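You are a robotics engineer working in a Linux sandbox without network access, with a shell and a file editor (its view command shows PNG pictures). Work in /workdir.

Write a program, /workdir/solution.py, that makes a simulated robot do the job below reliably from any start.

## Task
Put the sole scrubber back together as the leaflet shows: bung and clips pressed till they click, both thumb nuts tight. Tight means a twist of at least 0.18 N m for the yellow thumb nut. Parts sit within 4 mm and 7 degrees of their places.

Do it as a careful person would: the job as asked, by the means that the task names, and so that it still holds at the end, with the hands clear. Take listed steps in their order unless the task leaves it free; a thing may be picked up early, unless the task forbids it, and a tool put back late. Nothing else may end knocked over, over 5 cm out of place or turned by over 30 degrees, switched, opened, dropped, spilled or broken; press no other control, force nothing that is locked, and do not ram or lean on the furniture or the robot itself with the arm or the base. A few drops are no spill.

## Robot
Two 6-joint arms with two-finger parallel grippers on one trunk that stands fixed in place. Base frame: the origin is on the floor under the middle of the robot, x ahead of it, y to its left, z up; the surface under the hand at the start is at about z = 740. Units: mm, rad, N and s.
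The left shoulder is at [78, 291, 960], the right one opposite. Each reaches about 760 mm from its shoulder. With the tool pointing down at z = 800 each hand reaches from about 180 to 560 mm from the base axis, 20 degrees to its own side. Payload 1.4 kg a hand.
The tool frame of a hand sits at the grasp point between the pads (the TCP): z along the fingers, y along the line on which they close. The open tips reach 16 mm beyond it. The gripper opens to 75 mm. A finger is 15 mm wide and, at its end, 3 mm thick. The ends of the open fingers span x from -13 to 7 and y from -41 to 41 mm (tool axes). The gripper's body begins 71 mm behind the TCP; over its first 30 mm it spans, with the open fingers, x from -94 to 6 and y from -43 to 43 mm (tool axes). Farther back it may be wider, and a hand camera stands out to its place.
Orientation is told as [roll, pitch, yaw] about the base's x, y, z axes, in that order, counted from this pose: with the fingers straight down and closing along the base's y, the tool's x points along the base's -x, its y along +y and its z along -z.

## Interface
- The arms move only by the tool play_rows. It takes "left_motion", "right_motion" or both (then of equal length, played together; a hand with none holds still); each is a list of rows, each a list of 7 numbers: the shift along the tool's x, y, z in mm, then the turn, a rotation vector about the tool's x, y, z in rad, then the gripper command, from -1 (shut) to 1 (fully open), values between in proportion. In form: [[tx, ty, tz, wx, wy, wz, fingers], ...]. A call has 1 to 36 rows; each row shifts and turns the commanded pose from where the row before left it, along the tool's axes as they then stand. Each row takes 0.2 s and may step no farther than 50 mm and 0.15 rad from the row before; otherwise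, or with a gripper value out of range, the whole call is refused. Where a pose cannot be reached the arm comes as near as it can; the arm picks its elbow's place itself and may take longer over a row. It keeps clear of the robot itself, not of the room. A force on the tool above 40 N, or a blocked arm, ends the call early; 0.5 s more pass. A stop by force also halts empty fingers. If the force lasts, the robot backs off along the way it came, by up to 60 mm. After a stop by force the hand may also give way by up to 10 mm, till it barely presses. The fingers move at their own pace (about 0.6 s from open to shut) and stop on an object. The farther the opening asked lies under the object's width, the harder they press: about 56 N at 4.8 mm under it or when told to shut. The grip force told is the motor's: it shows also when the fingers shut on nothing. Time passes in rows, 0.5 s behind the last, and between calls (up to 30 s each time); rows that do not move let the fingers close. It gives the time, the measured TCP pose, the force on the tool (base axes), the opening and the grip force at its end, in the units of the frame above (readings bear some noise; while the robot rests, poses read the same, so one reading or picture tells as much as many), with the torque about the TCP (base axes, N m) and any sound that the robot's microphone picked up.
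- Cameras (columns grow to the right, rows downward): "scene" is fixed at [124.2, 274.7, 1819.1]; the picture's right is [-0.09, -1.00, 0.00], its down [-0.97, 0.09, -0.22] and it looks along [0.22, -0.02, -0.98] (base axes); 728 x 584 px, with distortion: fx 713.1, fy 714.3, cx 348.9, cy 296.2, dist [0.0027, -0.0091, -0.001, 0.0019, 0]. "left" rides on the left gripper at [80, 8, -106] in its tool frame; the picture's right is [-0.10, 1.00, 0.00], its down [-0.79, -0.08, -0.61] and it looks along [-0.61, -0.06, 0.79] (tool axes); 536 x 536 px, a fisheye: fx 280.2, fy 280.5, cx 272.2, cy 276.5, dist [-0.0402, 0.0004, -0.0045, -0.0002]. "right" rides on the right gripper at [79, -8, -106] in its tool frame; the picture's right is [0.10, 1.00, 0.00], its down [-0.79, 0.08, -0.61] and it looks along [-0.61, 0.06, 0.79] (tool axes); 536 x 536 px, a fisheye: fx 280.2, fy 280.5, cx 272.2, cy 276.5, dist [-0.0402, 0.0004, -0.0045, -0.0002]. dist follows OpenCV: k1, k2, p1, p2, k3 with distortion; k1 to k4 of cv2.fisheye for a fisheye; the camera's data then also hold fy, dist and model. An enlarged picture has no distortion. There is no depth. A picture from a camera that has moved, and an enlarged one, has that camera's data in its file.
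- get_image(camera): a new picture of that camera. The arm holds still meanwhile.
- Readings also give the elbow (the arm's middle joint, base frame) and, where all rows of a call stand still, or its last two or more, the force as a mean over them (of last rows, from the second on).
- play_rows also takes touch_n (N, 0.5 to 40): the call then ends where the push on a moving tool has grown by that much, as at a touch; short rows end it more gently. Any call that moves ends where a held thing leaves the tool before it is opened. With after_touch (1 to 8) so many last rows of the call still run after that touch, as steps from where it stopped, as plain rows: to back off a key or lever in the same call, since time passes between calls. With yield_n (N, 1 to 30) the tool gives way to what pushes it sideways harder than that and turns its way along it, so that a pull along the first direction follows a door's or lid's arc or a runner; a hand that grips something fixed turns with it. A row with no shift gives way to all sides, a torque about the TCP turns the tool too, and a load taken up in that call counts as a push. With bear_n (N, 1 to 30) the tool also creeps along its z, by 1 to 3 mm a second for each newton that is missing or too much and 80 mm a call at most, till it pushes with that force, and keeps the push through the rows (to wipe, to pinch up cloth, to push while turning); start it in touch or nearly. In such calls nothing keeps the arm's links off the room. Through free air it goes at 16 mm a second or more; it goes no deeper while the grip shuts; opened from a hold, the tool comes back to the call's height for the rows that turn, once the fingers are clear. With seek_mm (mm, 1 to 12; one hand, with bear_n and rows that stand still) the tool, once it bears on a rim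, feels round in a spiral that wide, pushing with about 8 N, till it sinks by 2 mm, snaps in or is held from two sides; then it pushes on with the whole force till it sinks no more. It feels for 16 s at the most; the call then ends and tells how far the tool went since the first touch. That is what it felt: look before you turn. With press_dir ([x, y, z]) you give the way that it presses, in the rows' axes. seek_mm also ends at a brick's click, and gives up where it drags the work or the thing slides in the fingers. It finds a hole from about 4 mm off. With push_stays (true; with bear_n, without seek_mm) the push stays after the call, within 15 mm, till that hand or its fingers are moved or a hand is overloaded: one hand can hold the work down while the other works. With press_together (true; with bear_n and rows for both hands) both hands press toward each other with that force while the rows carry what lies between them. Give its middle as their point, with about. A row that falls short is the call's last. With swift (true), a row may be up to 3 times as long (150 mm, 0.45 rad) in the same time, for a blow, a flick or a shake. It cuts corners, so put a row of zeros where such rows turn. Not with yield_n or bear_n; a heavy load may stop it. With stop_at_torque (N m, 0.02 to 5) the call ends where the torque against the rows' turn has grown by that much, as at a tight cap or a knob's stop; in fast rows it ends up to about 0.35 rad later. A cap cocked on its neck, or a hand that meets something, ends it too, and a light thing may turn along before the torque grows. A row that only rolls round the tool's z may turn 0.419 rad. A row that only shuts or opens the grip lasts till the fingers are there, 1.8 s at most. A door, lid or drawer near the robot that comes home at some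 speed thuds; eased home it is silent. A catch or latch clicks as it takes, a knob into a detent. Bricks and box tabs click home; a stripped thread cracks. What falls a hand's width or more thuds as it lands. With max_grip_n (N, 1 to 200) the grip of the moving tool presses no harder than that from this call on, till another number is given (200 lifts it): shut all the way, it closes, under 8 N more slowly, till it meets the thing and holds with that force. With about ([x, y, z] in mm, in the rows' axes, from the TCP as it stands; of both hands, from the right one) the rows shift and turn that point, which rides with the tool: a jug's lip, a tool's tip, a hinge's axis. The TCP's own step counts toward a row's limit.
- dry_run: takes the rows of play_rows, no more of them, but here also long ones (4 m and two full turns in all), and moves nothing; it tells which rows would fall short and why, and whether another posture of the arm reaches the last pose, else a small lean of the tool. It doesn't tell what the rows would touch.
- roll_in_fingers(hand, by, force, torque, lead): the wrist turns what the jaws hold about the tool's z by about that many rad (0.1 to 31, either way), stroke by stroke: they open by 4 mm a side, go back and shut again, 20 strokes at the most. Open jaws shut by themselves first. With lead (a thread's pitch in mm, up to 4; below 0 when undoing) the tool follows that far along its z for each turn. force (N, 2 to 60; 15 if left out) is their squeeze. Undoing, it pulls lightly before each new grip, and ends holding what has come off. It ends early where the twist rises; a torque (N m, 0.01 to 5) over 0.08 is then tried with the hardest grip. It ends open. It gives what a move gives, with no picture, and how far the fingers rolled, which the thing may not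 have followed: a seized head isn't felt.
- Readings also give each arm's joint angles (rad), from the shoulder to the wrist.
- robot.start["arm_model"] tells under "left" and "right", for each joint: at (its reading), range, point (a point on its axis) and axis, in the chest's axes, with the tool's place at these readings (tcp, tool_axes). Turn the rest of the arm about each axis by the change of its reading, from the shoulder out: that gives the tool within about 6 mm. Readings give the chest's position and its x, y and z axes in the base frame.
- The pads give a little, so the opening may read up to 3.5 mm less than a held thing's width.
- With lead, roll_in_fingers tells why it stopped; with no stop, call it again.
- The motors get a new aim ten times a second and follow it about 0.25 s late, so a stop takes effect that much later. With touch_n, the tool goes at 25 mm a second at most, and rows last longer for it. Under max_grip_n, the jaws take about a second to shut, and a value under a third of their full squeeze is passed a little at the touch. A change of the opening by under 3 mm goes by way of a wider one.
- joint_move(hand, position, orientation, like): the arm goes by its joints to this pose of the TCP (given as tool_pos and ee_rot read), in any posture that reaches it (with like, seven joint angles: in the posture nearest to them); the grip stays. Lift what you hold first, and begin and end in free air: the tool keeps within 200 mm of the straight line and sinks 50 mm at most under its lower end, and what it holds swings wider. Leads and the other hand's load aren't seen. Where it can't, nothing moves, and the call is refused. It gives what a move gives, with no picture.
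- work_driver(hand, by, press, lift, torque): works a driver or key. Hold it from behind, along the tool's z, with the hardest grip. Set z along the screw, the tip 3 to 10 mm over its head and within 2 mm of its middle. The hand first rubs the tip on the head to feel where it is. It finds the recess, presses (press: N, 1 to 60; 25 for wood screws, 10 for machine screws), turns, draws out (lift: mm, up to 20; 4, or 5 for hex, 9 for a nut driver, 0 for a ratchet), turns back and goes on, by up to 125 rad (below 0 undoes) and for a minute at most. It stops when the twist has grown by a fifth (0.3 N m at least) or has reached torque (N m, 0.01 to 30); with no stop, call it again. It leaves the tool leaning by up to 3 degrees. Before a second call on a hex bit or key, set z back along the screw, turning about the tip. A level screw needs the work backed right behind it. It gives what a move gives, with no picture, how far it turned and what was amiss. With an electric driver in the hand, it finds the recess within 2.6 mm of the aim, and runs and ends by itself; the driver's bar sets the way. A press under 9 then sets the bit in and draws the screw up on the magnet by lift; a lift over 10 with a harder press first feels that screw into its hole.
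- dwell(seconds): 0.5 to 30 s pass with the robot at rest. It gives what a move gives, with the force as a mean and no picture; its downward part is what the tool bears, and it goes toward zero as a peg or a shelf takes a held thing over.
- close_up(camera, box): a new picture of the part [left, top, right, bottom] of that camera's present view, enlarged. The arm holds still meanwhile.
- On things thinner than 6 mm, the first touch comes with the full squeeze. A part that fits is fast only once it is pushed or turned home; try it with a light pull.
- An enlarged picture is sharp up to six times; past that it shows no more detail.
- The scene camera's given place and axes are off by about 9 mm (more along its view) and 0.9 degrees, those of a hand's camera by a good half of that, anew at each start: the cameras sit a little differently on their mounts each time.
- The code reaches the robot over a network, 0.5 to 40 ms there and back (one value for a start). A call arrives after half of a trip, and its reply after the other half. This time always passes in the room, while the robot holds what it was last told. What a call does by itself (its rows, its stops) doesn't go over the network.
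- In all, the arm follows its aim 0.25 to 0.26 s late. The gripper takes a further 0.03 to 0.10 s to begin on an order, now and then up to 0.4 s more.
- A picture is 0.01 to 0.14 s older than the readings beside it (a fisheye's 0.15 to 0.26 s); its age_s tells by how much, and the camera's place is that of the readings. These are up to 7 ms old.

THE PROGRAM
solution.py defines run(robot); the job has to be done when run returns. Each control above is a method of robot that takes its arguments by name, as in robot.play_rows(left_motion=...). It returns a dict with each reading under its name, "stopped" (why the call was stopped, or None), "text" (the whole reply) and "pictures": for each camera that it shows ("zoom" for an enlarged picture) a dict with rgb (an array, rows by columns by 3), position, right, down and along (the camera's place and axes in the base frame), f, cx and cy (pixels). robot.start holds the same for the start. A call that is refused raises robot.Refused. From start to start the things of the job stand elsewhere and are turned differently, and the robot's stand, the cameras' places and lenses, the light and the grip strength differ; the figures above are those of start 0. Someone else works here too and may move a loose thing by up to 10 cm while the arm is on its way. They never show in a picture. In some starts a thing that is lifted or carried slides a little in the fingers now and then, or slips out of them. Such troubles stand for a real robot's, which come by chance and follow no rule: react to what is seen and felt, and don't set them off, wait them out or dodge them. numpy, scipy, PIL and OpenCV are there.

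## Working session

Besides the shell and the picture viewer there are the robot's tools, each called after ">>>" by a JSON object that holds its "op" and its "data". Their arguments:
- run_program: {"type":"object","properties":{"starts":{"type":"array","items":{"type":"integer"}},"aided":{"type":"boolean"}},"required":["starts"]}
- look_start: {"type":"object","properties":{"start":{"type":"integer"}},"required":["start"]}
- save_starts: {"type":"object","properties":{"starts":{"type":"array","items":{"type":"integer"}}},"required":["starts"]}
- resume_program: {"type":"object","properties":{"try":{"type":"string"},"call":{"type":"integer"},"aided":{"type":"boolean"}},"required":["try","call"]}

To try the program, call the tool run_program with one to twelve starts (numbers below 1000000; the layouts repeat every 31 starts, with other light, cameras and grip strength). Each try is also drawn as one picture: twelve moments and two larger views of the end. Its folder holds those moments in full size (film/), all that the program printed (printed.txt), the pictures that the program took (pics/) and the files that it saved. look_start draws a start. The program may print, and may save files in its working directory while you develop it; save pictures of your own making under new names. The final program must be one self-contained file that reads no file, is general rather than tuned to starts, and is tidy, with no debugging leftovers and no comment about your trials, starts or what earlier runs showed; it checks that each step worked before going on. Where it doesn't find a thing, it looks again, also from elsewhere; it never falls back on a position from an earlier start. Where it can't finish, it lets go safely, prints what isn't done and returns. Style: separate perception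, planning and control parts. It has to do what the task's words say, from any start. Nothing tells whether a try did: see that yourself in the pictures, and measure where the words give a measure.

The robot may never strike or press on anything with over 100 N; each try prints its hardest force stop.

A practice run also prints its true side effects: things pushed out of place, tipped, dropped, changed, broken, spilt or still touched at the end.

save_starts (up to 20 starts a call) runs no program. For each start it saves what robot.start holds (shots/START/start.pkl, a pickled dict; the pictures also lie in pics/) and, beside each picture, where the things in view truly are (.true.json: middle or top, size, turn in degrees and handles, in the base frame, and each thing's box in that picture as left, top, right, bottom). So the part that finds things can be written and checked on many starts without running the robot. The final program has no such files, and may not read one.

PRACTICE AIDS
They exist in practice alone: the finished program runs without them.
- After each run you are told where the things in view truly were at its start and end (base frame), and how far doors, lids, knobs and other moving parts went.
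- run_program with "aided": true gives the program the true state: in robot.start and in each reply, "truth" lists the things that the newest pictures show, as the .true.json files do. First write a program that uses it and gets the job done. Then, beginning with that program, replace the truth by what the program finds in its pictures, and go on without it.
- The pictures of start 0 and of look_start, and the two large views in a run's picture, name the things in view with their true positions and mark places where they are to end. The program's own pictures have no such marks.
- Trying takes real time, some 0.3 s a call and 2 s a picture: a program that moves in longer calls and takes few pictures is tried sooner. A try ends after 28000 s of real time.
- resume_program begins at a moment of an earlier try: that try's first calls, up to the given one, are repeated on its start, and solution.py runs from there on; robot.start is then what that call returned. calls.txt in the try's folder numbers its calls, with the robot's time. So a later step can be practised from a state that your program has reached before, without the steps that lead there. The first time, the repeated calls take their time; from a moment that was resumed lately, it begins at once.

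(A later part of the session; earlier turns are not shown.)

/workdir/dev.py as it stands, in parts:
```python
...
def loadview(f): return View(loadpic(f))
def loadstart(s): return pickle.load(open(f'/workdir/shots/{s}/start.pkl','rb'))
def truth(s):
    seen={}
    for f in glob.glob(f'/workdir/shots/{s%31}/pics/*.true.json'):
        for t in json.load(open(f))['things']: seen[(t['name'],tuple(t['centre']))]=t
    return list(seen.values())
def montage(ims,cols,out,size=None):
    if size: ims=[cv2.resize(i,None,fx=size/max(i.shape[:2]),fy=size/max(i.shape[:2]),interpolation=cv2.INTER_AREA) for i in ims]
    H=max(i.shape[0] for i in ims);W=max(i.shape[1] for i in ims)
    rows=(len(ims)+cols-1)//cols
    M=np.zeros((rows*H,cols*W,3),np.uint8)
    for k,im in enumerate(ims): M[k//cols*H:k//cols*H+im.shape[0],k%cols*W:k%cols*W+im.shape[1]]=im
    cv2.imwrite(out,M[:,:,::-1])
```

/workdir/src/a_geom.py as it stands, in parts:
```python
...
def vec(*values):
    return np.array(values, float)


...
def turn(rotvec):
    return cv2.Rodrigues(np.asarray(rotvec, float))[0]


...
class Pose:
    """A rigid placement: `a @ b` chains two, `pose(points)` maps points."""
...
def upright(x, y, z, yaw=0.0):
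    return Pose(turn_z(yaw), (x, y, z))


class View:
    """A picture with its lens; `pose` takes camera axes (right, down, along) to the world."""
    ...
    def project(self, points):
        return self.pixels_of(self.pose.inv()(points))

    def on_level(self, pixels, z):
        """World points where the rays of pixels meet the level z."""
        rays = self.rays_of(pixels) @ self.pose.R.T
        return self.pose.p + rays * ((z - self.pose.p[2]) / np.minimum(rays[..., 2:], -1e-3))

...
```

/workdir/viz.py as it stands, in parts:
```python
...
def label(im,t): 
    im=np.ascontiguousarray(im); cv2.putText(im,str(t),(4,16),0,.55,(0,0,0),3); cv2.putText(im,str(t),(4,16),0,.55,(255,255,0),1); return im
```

View /workdir/tmp/a.png

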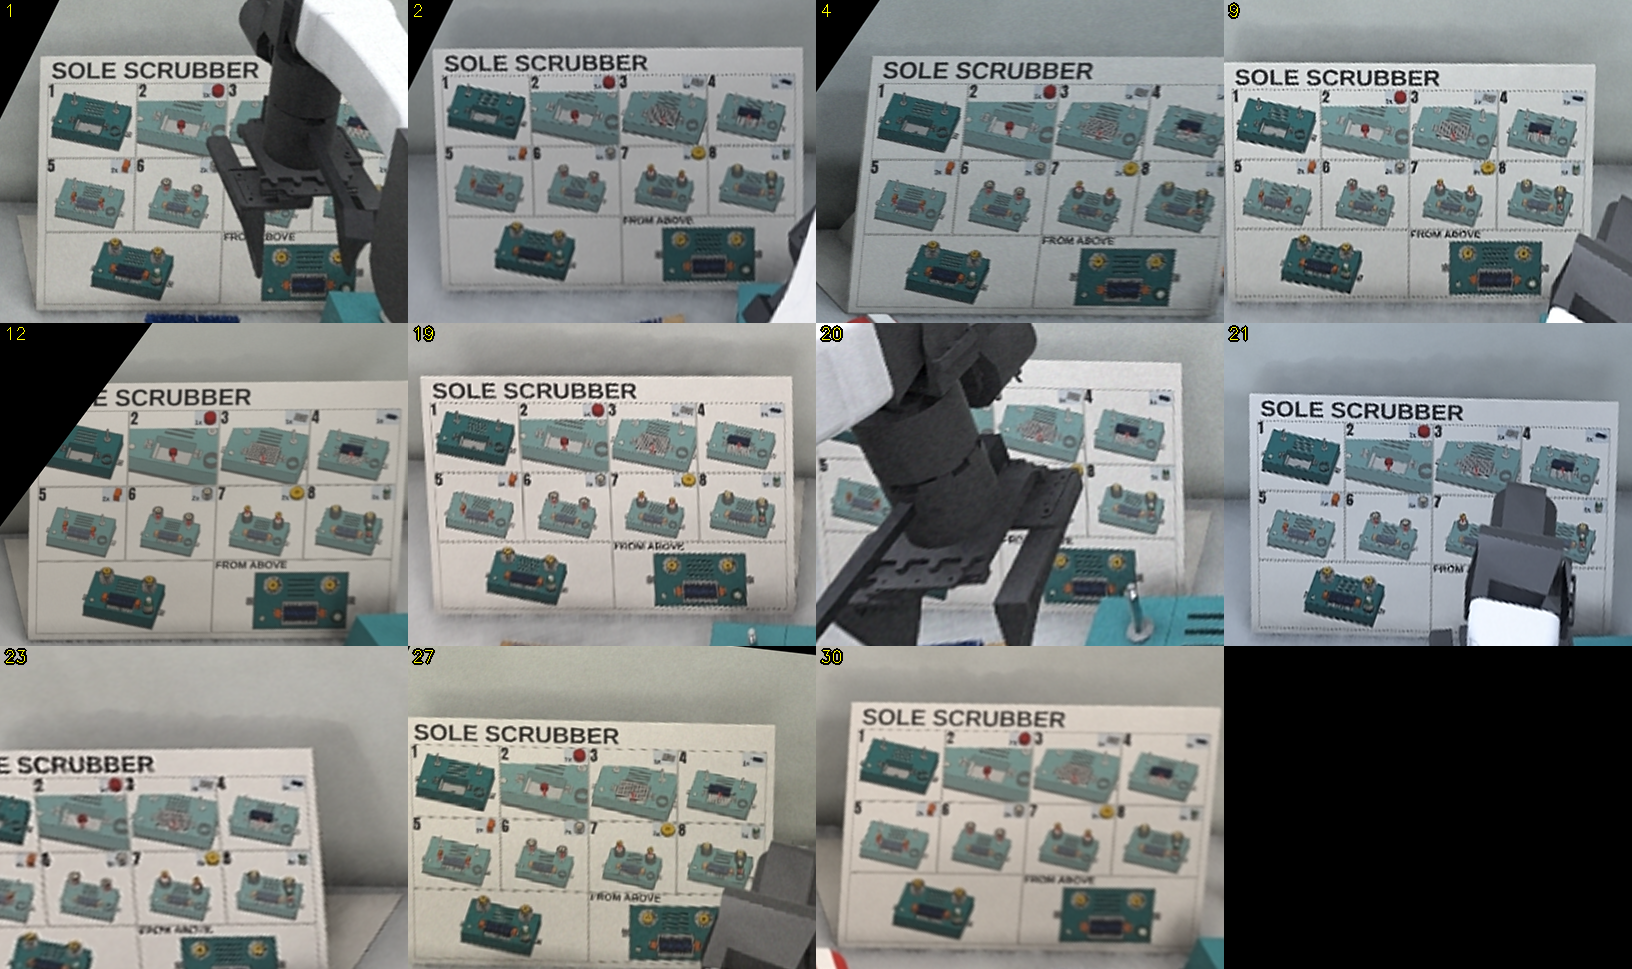

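```bash
cd /workdir && cat > t13.py <<'E'
from ba import *
def rect(v,pose,xs,ys,res):
    x,y=np.meshgrid(np.arange(*xs,1/res),np.arange(ys[1],ys[0],-1/res))
    px=v.project(pose(np.stack([x,y,0*x],-1))).astype(np.float32)
    return cv2.remap(v.rgb,px[...,0],px[...,1],cv2.INTER_CUBIC)
ims=[]
for s in (2,19):
    t=[t for t in truth(s) if t['name']=='leaflet'][0]
    v=loadview(glob.glob(f'shots/{s}/pics/*_scene.png')[0])
    P=upright(*t['centre'][:2],740,math.radians(t['yaw']))@Pose(turn([math.atan2(287,72),0,0]),(0,-72,0))
    ims.append(label(rect(v,P,(-240,240),(-30,330),1.7),s))
montage(ims,2,'tmp/a.png')
E
python3 t13.py
```

```text
(no output)
```

View /workdir/tmp/a.png

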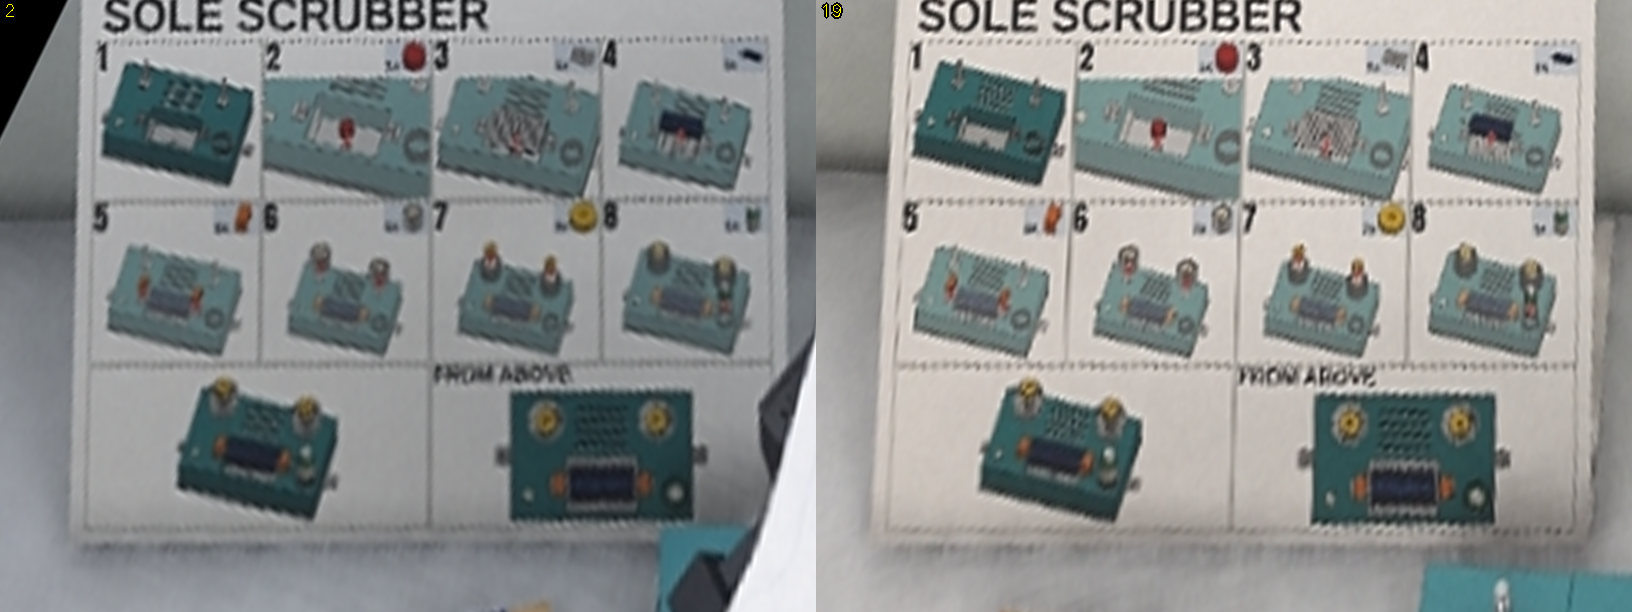

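```bash
cd /workdir && sed -i 's/math.atan2(287,72)/math.radians(69)/; s/(2,19)/(2,19,9,30)/' t13.py && python3 t13.py
```

```text
(no output)
```

View /workdir/tmp/a.png

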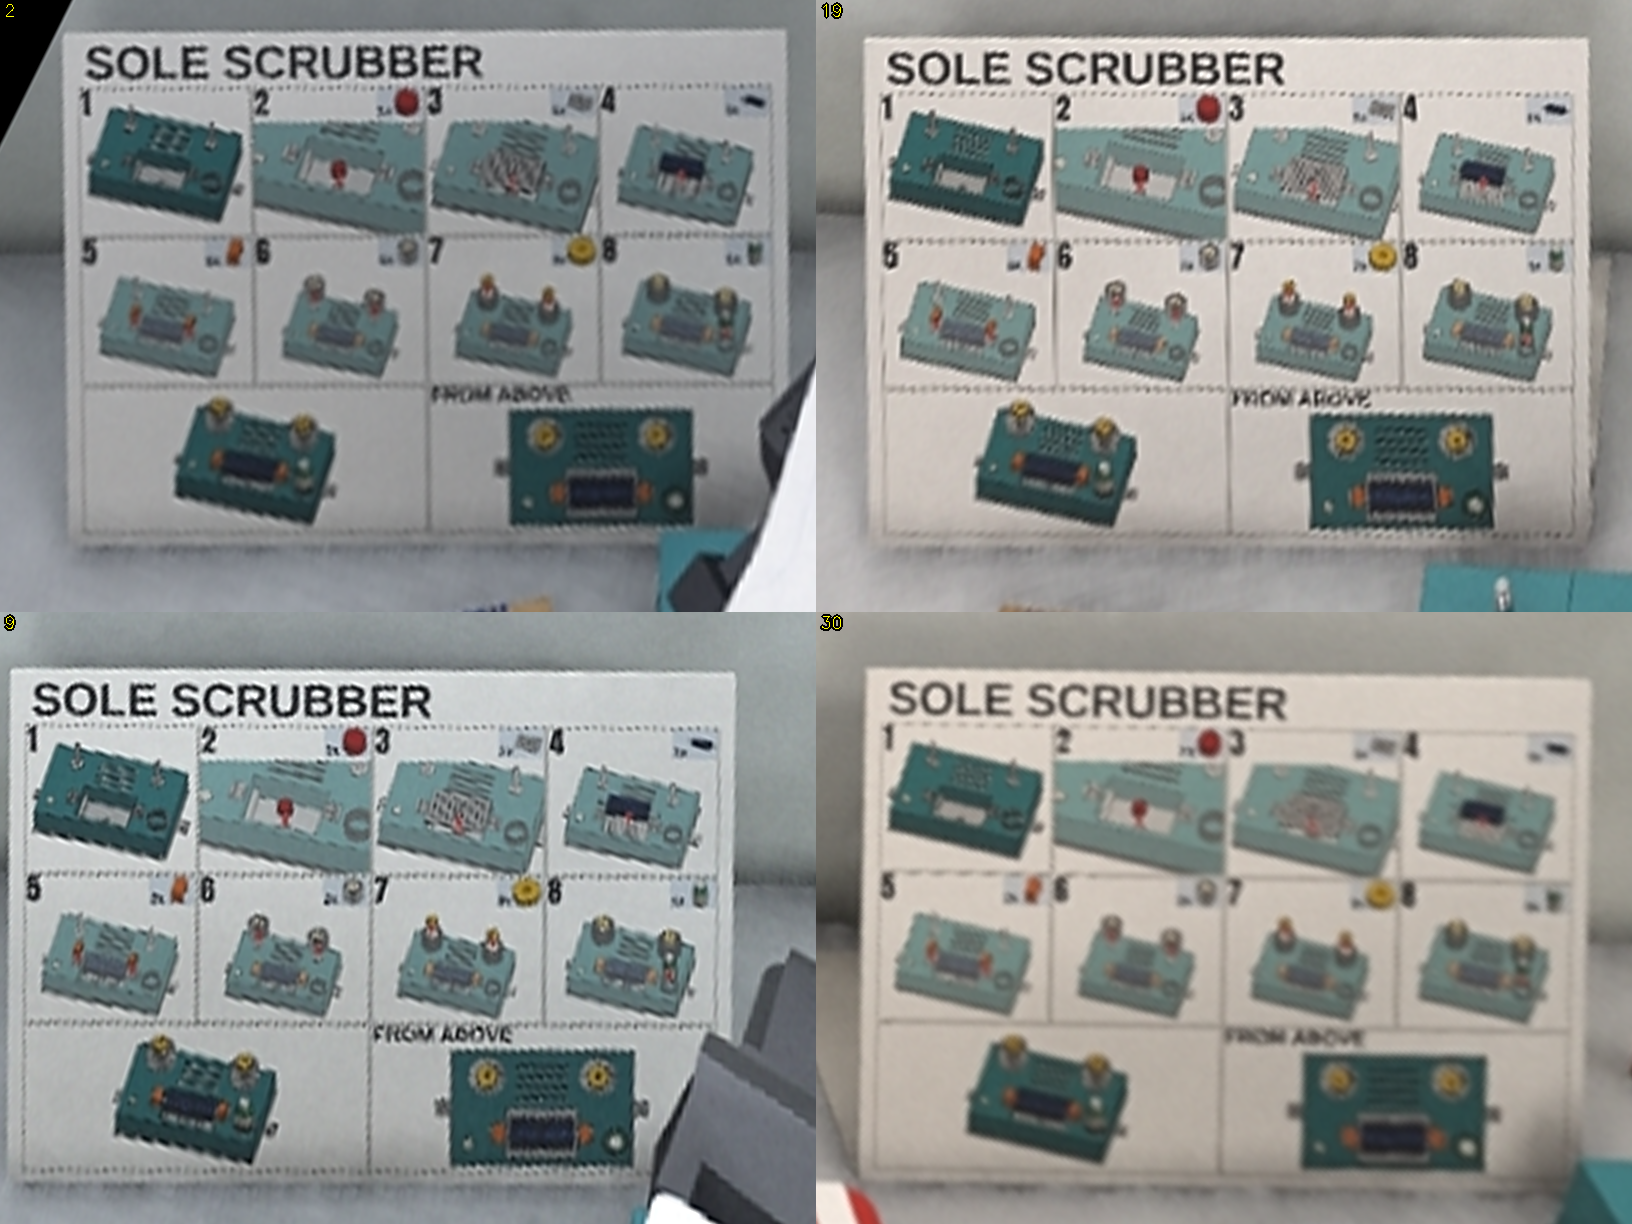

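```bash
cd /workdir
python3 - <<'E'
from ba import *
for s in (8,21):
    print(s,[(h[0],int(w.mean())) for s_,i,h,R,p,q,w in pickle.load(open('tmp/ba0.pkl','rb')) if s_==s])
ims=[label(loadview(glob.glob(f'shots/{s}/pics/*_scene.png')[0]).rgb.copy(),s) for s in (0,20,15,2,13,23)]
montage(ims,3,'tmp/a.png',600)
E
```

```text
8 [('s', 154), ('s', 154), ('s', 154), ('l', 139), ('l', 142), ('l', 132), ('l', 138), ('l', 155), ('l', 156), ('l', 146), ('l', 137), ('l', 146), ('l', 140), ('l', 143), ('l', 144), ('l', 146), ('l', 148), ('l', 140), ('l', 142), ('r', 139), ('r', 154), ('r', 155), ('r', 159), ('r', 145), ('r', 149), ('r', 144), ('r', 148), ('r', 149), ('r', 144), ('r', 152), ('r', 145), ('r', 159), ('r', 151), ('r', 160), ('r', 143)]
21 [('s', 162), ('s', 162), ('s', 162), ('l', 173), ('l', 179), ('l', 172), ('l', 193), ('l', 164), ('l', 161), ('l', 158), ('l', 181), ('l', 188), ('l', 175), ('l', 163), ('l', 167), ('l', 161), ('l', 163), ('l', 170), ('l', 170), ('r', 160), ('r', 156), ('r', 146), ('r', 155), ('r', 173), ('r', 157), ('r', 152), ('r', 159), ('r', 159), ('r', 163), ('r', 157), ('r', 170), ('r', 156), ('r', 163), ('r', 152), ('r', 157)]
```

View /workdir/tmp/a.png

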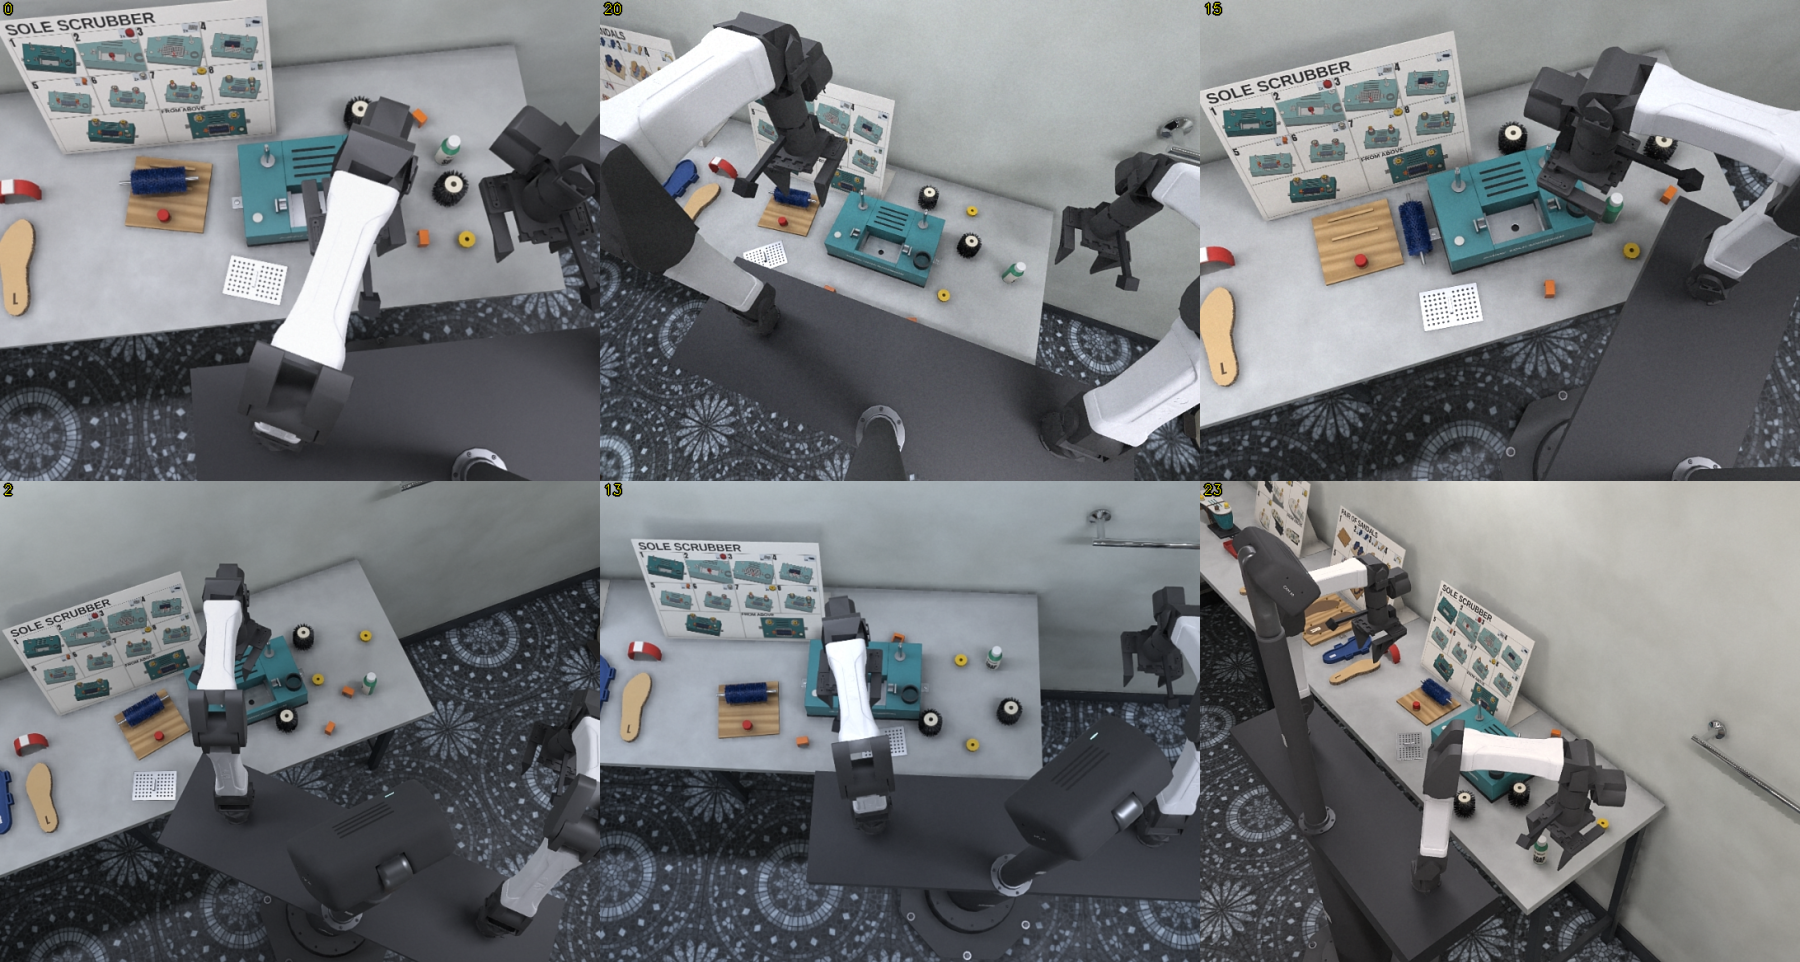

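```bash
cd /workdir && python3 - <<'E'
from ba import *
V={s:loadview(glob.glob(f'shots/{s}/pics/*_scene.png')[0]) for s in (0,20,15,2,13,23)}
def tri(obs):
    r=least_squares(lambda p:np.concatenate([V[s].project(p)-px for s,px in obs]),vec(100,0,900)); return r.x,r.fun
print(tri([(0,(232,447)),(20,(137,313)),(13,(261,353)),(2,(244,330))]))
print(tri([(20,(89,443)),(13,(252,485)),(2,(194,436))]))
print(tri([(15,(576,237)),(23,(534,484))]))
# table back edge and front edge
for s,pts in ((0,[(625,55),(684,351)]),(13,[(533,138),(535,358)]),(2,[(437,95),(526,282)])):
    print(s,V[s].on_level(np.array(pts,float),740))
E
```

```text
(array([137.05, 403.05, 989.33]), array([  3.57,   6.44,   8.34, -11.71,  -4.36,   9.93,  -2.16,  -6.13]))
(array([-67.1 , 402.35, 926.03]), array([-0.82, -5.77,  1.54,  7.64,  2.16, -1.04]))
(array([ 269.23, -522.28,  799.86]), array([-36.94, -53.79, -71.54,  26.92]))
0 [[ 729.5  -244.54  740.  ]
 [ 229.81 -246.7   740.  ]]
13 [[ 728.46 -142.24  740.  ]
 [ 227.15 -119.15  740.  ]]
2 [[906.57 296.99 740.  ]
 [532.03 -56.93 740.  ]]
```

```bash
cd /workdir && python3 - <<'E'
from ba import *
V={s:loadview(glob.glob(f'shots/{s}/pics/*_scene.png')[0]) for s in (0,20,15,2,13,23)}
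d=loadstart(0); print(np.array(d['arm_model']['left']['point']), np.array(d['arm_model']['left']['range']), d['arm_model']['left']['at'])
for z in (870,893,915):
  print(z,[V[s].on_level(np.array(p,float),z)[:2].round() for s,p in [(0,(232,447)),(20,(137,313)),(13,(261,353)),(2,(244,330)),(15,(576,237)),(20,(89,443)),(13,(252,485)),(2,(194,436))]])
print([k for k in d], d['left_tool_pos'], d['left_joint angles'], d['pictures']['left']['position'], d['pictures']['left']['right'])
L=pickle.load(open('runs/007_start4/log.pkl','rb'))['log']
for i in (12,18):
    v=View(L[i]['pic']); print(v.pose.p)
montage([L[i]['pic']['rgb'] for i in (12,18,34)],3,'tmp/a.png')
E
```

```text
[[ 60.  300.  -40.9]
 [ 78.  291.3   0. ]
 [ 78.  291.3   0. ]
 [108.2 276.6 261.9]
 [332.2 168.  302.4]
 [368.1 150.6 228.6]
 [332.9 167.9 193.1]] [[-2.58  3.02]
 [-1.54  2.06]
 [ 0.    0.  ]
 [ 0.03  3.05]
 [-1.54  1.54]
 [ 0.03  3.11]
 [-2.06  2.06]] [0.45152, 0.12741, 0.0, 1.5221, 1.48597, 1.57603, 0.4475]
870 [array([148., 426.]), array([139., 497.]), array([188., 411.]), array([156., 426.]), array([ 187., -422.]), array([-83., 434.]), array([-48., 413.]), array([-66., 420.])]
893 [array([147., 422.]), array([135., 479.]), array([181., 408.]), array([151., 420.]), array([ 188., -409.]), array([-79., 419.]), array([-51., 410.]), array([-68., 414.])]
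915 [array([146., 419.]), array([130., 462.]), array([175., 406.]), array([146., 414.]), array([ 190., -396.]), array([-75., 404.]), array([-54., 407.]), array([-69., 408.])]
['stopped', 'text', 'time_s', 'left_tool_pos', 'left_ee_rot', 'left_force', 'left_moment', 'left_opening', 'left_grasp_force', 'left_joint angles', 'left_elbow', 'right_tool_pos', 'right_ee_rot', 'right_force', 'right_moment', 'right_opening', 'right_grasp_force', 'right_joint angles', 'right_elbow', 'chest position', 'chest axes', 'pictures', 'arm_model'] [289.9, 168.4, 1021.7] [0.452, 0.127, 0.0, 1.522, 1.485, 1.576, 0.447] [ 209.3  175.8 1127.5] [0.1  0.99 0.  ]
[235.5 347.3 942.8]
[114.9 350.4 986.3]
```

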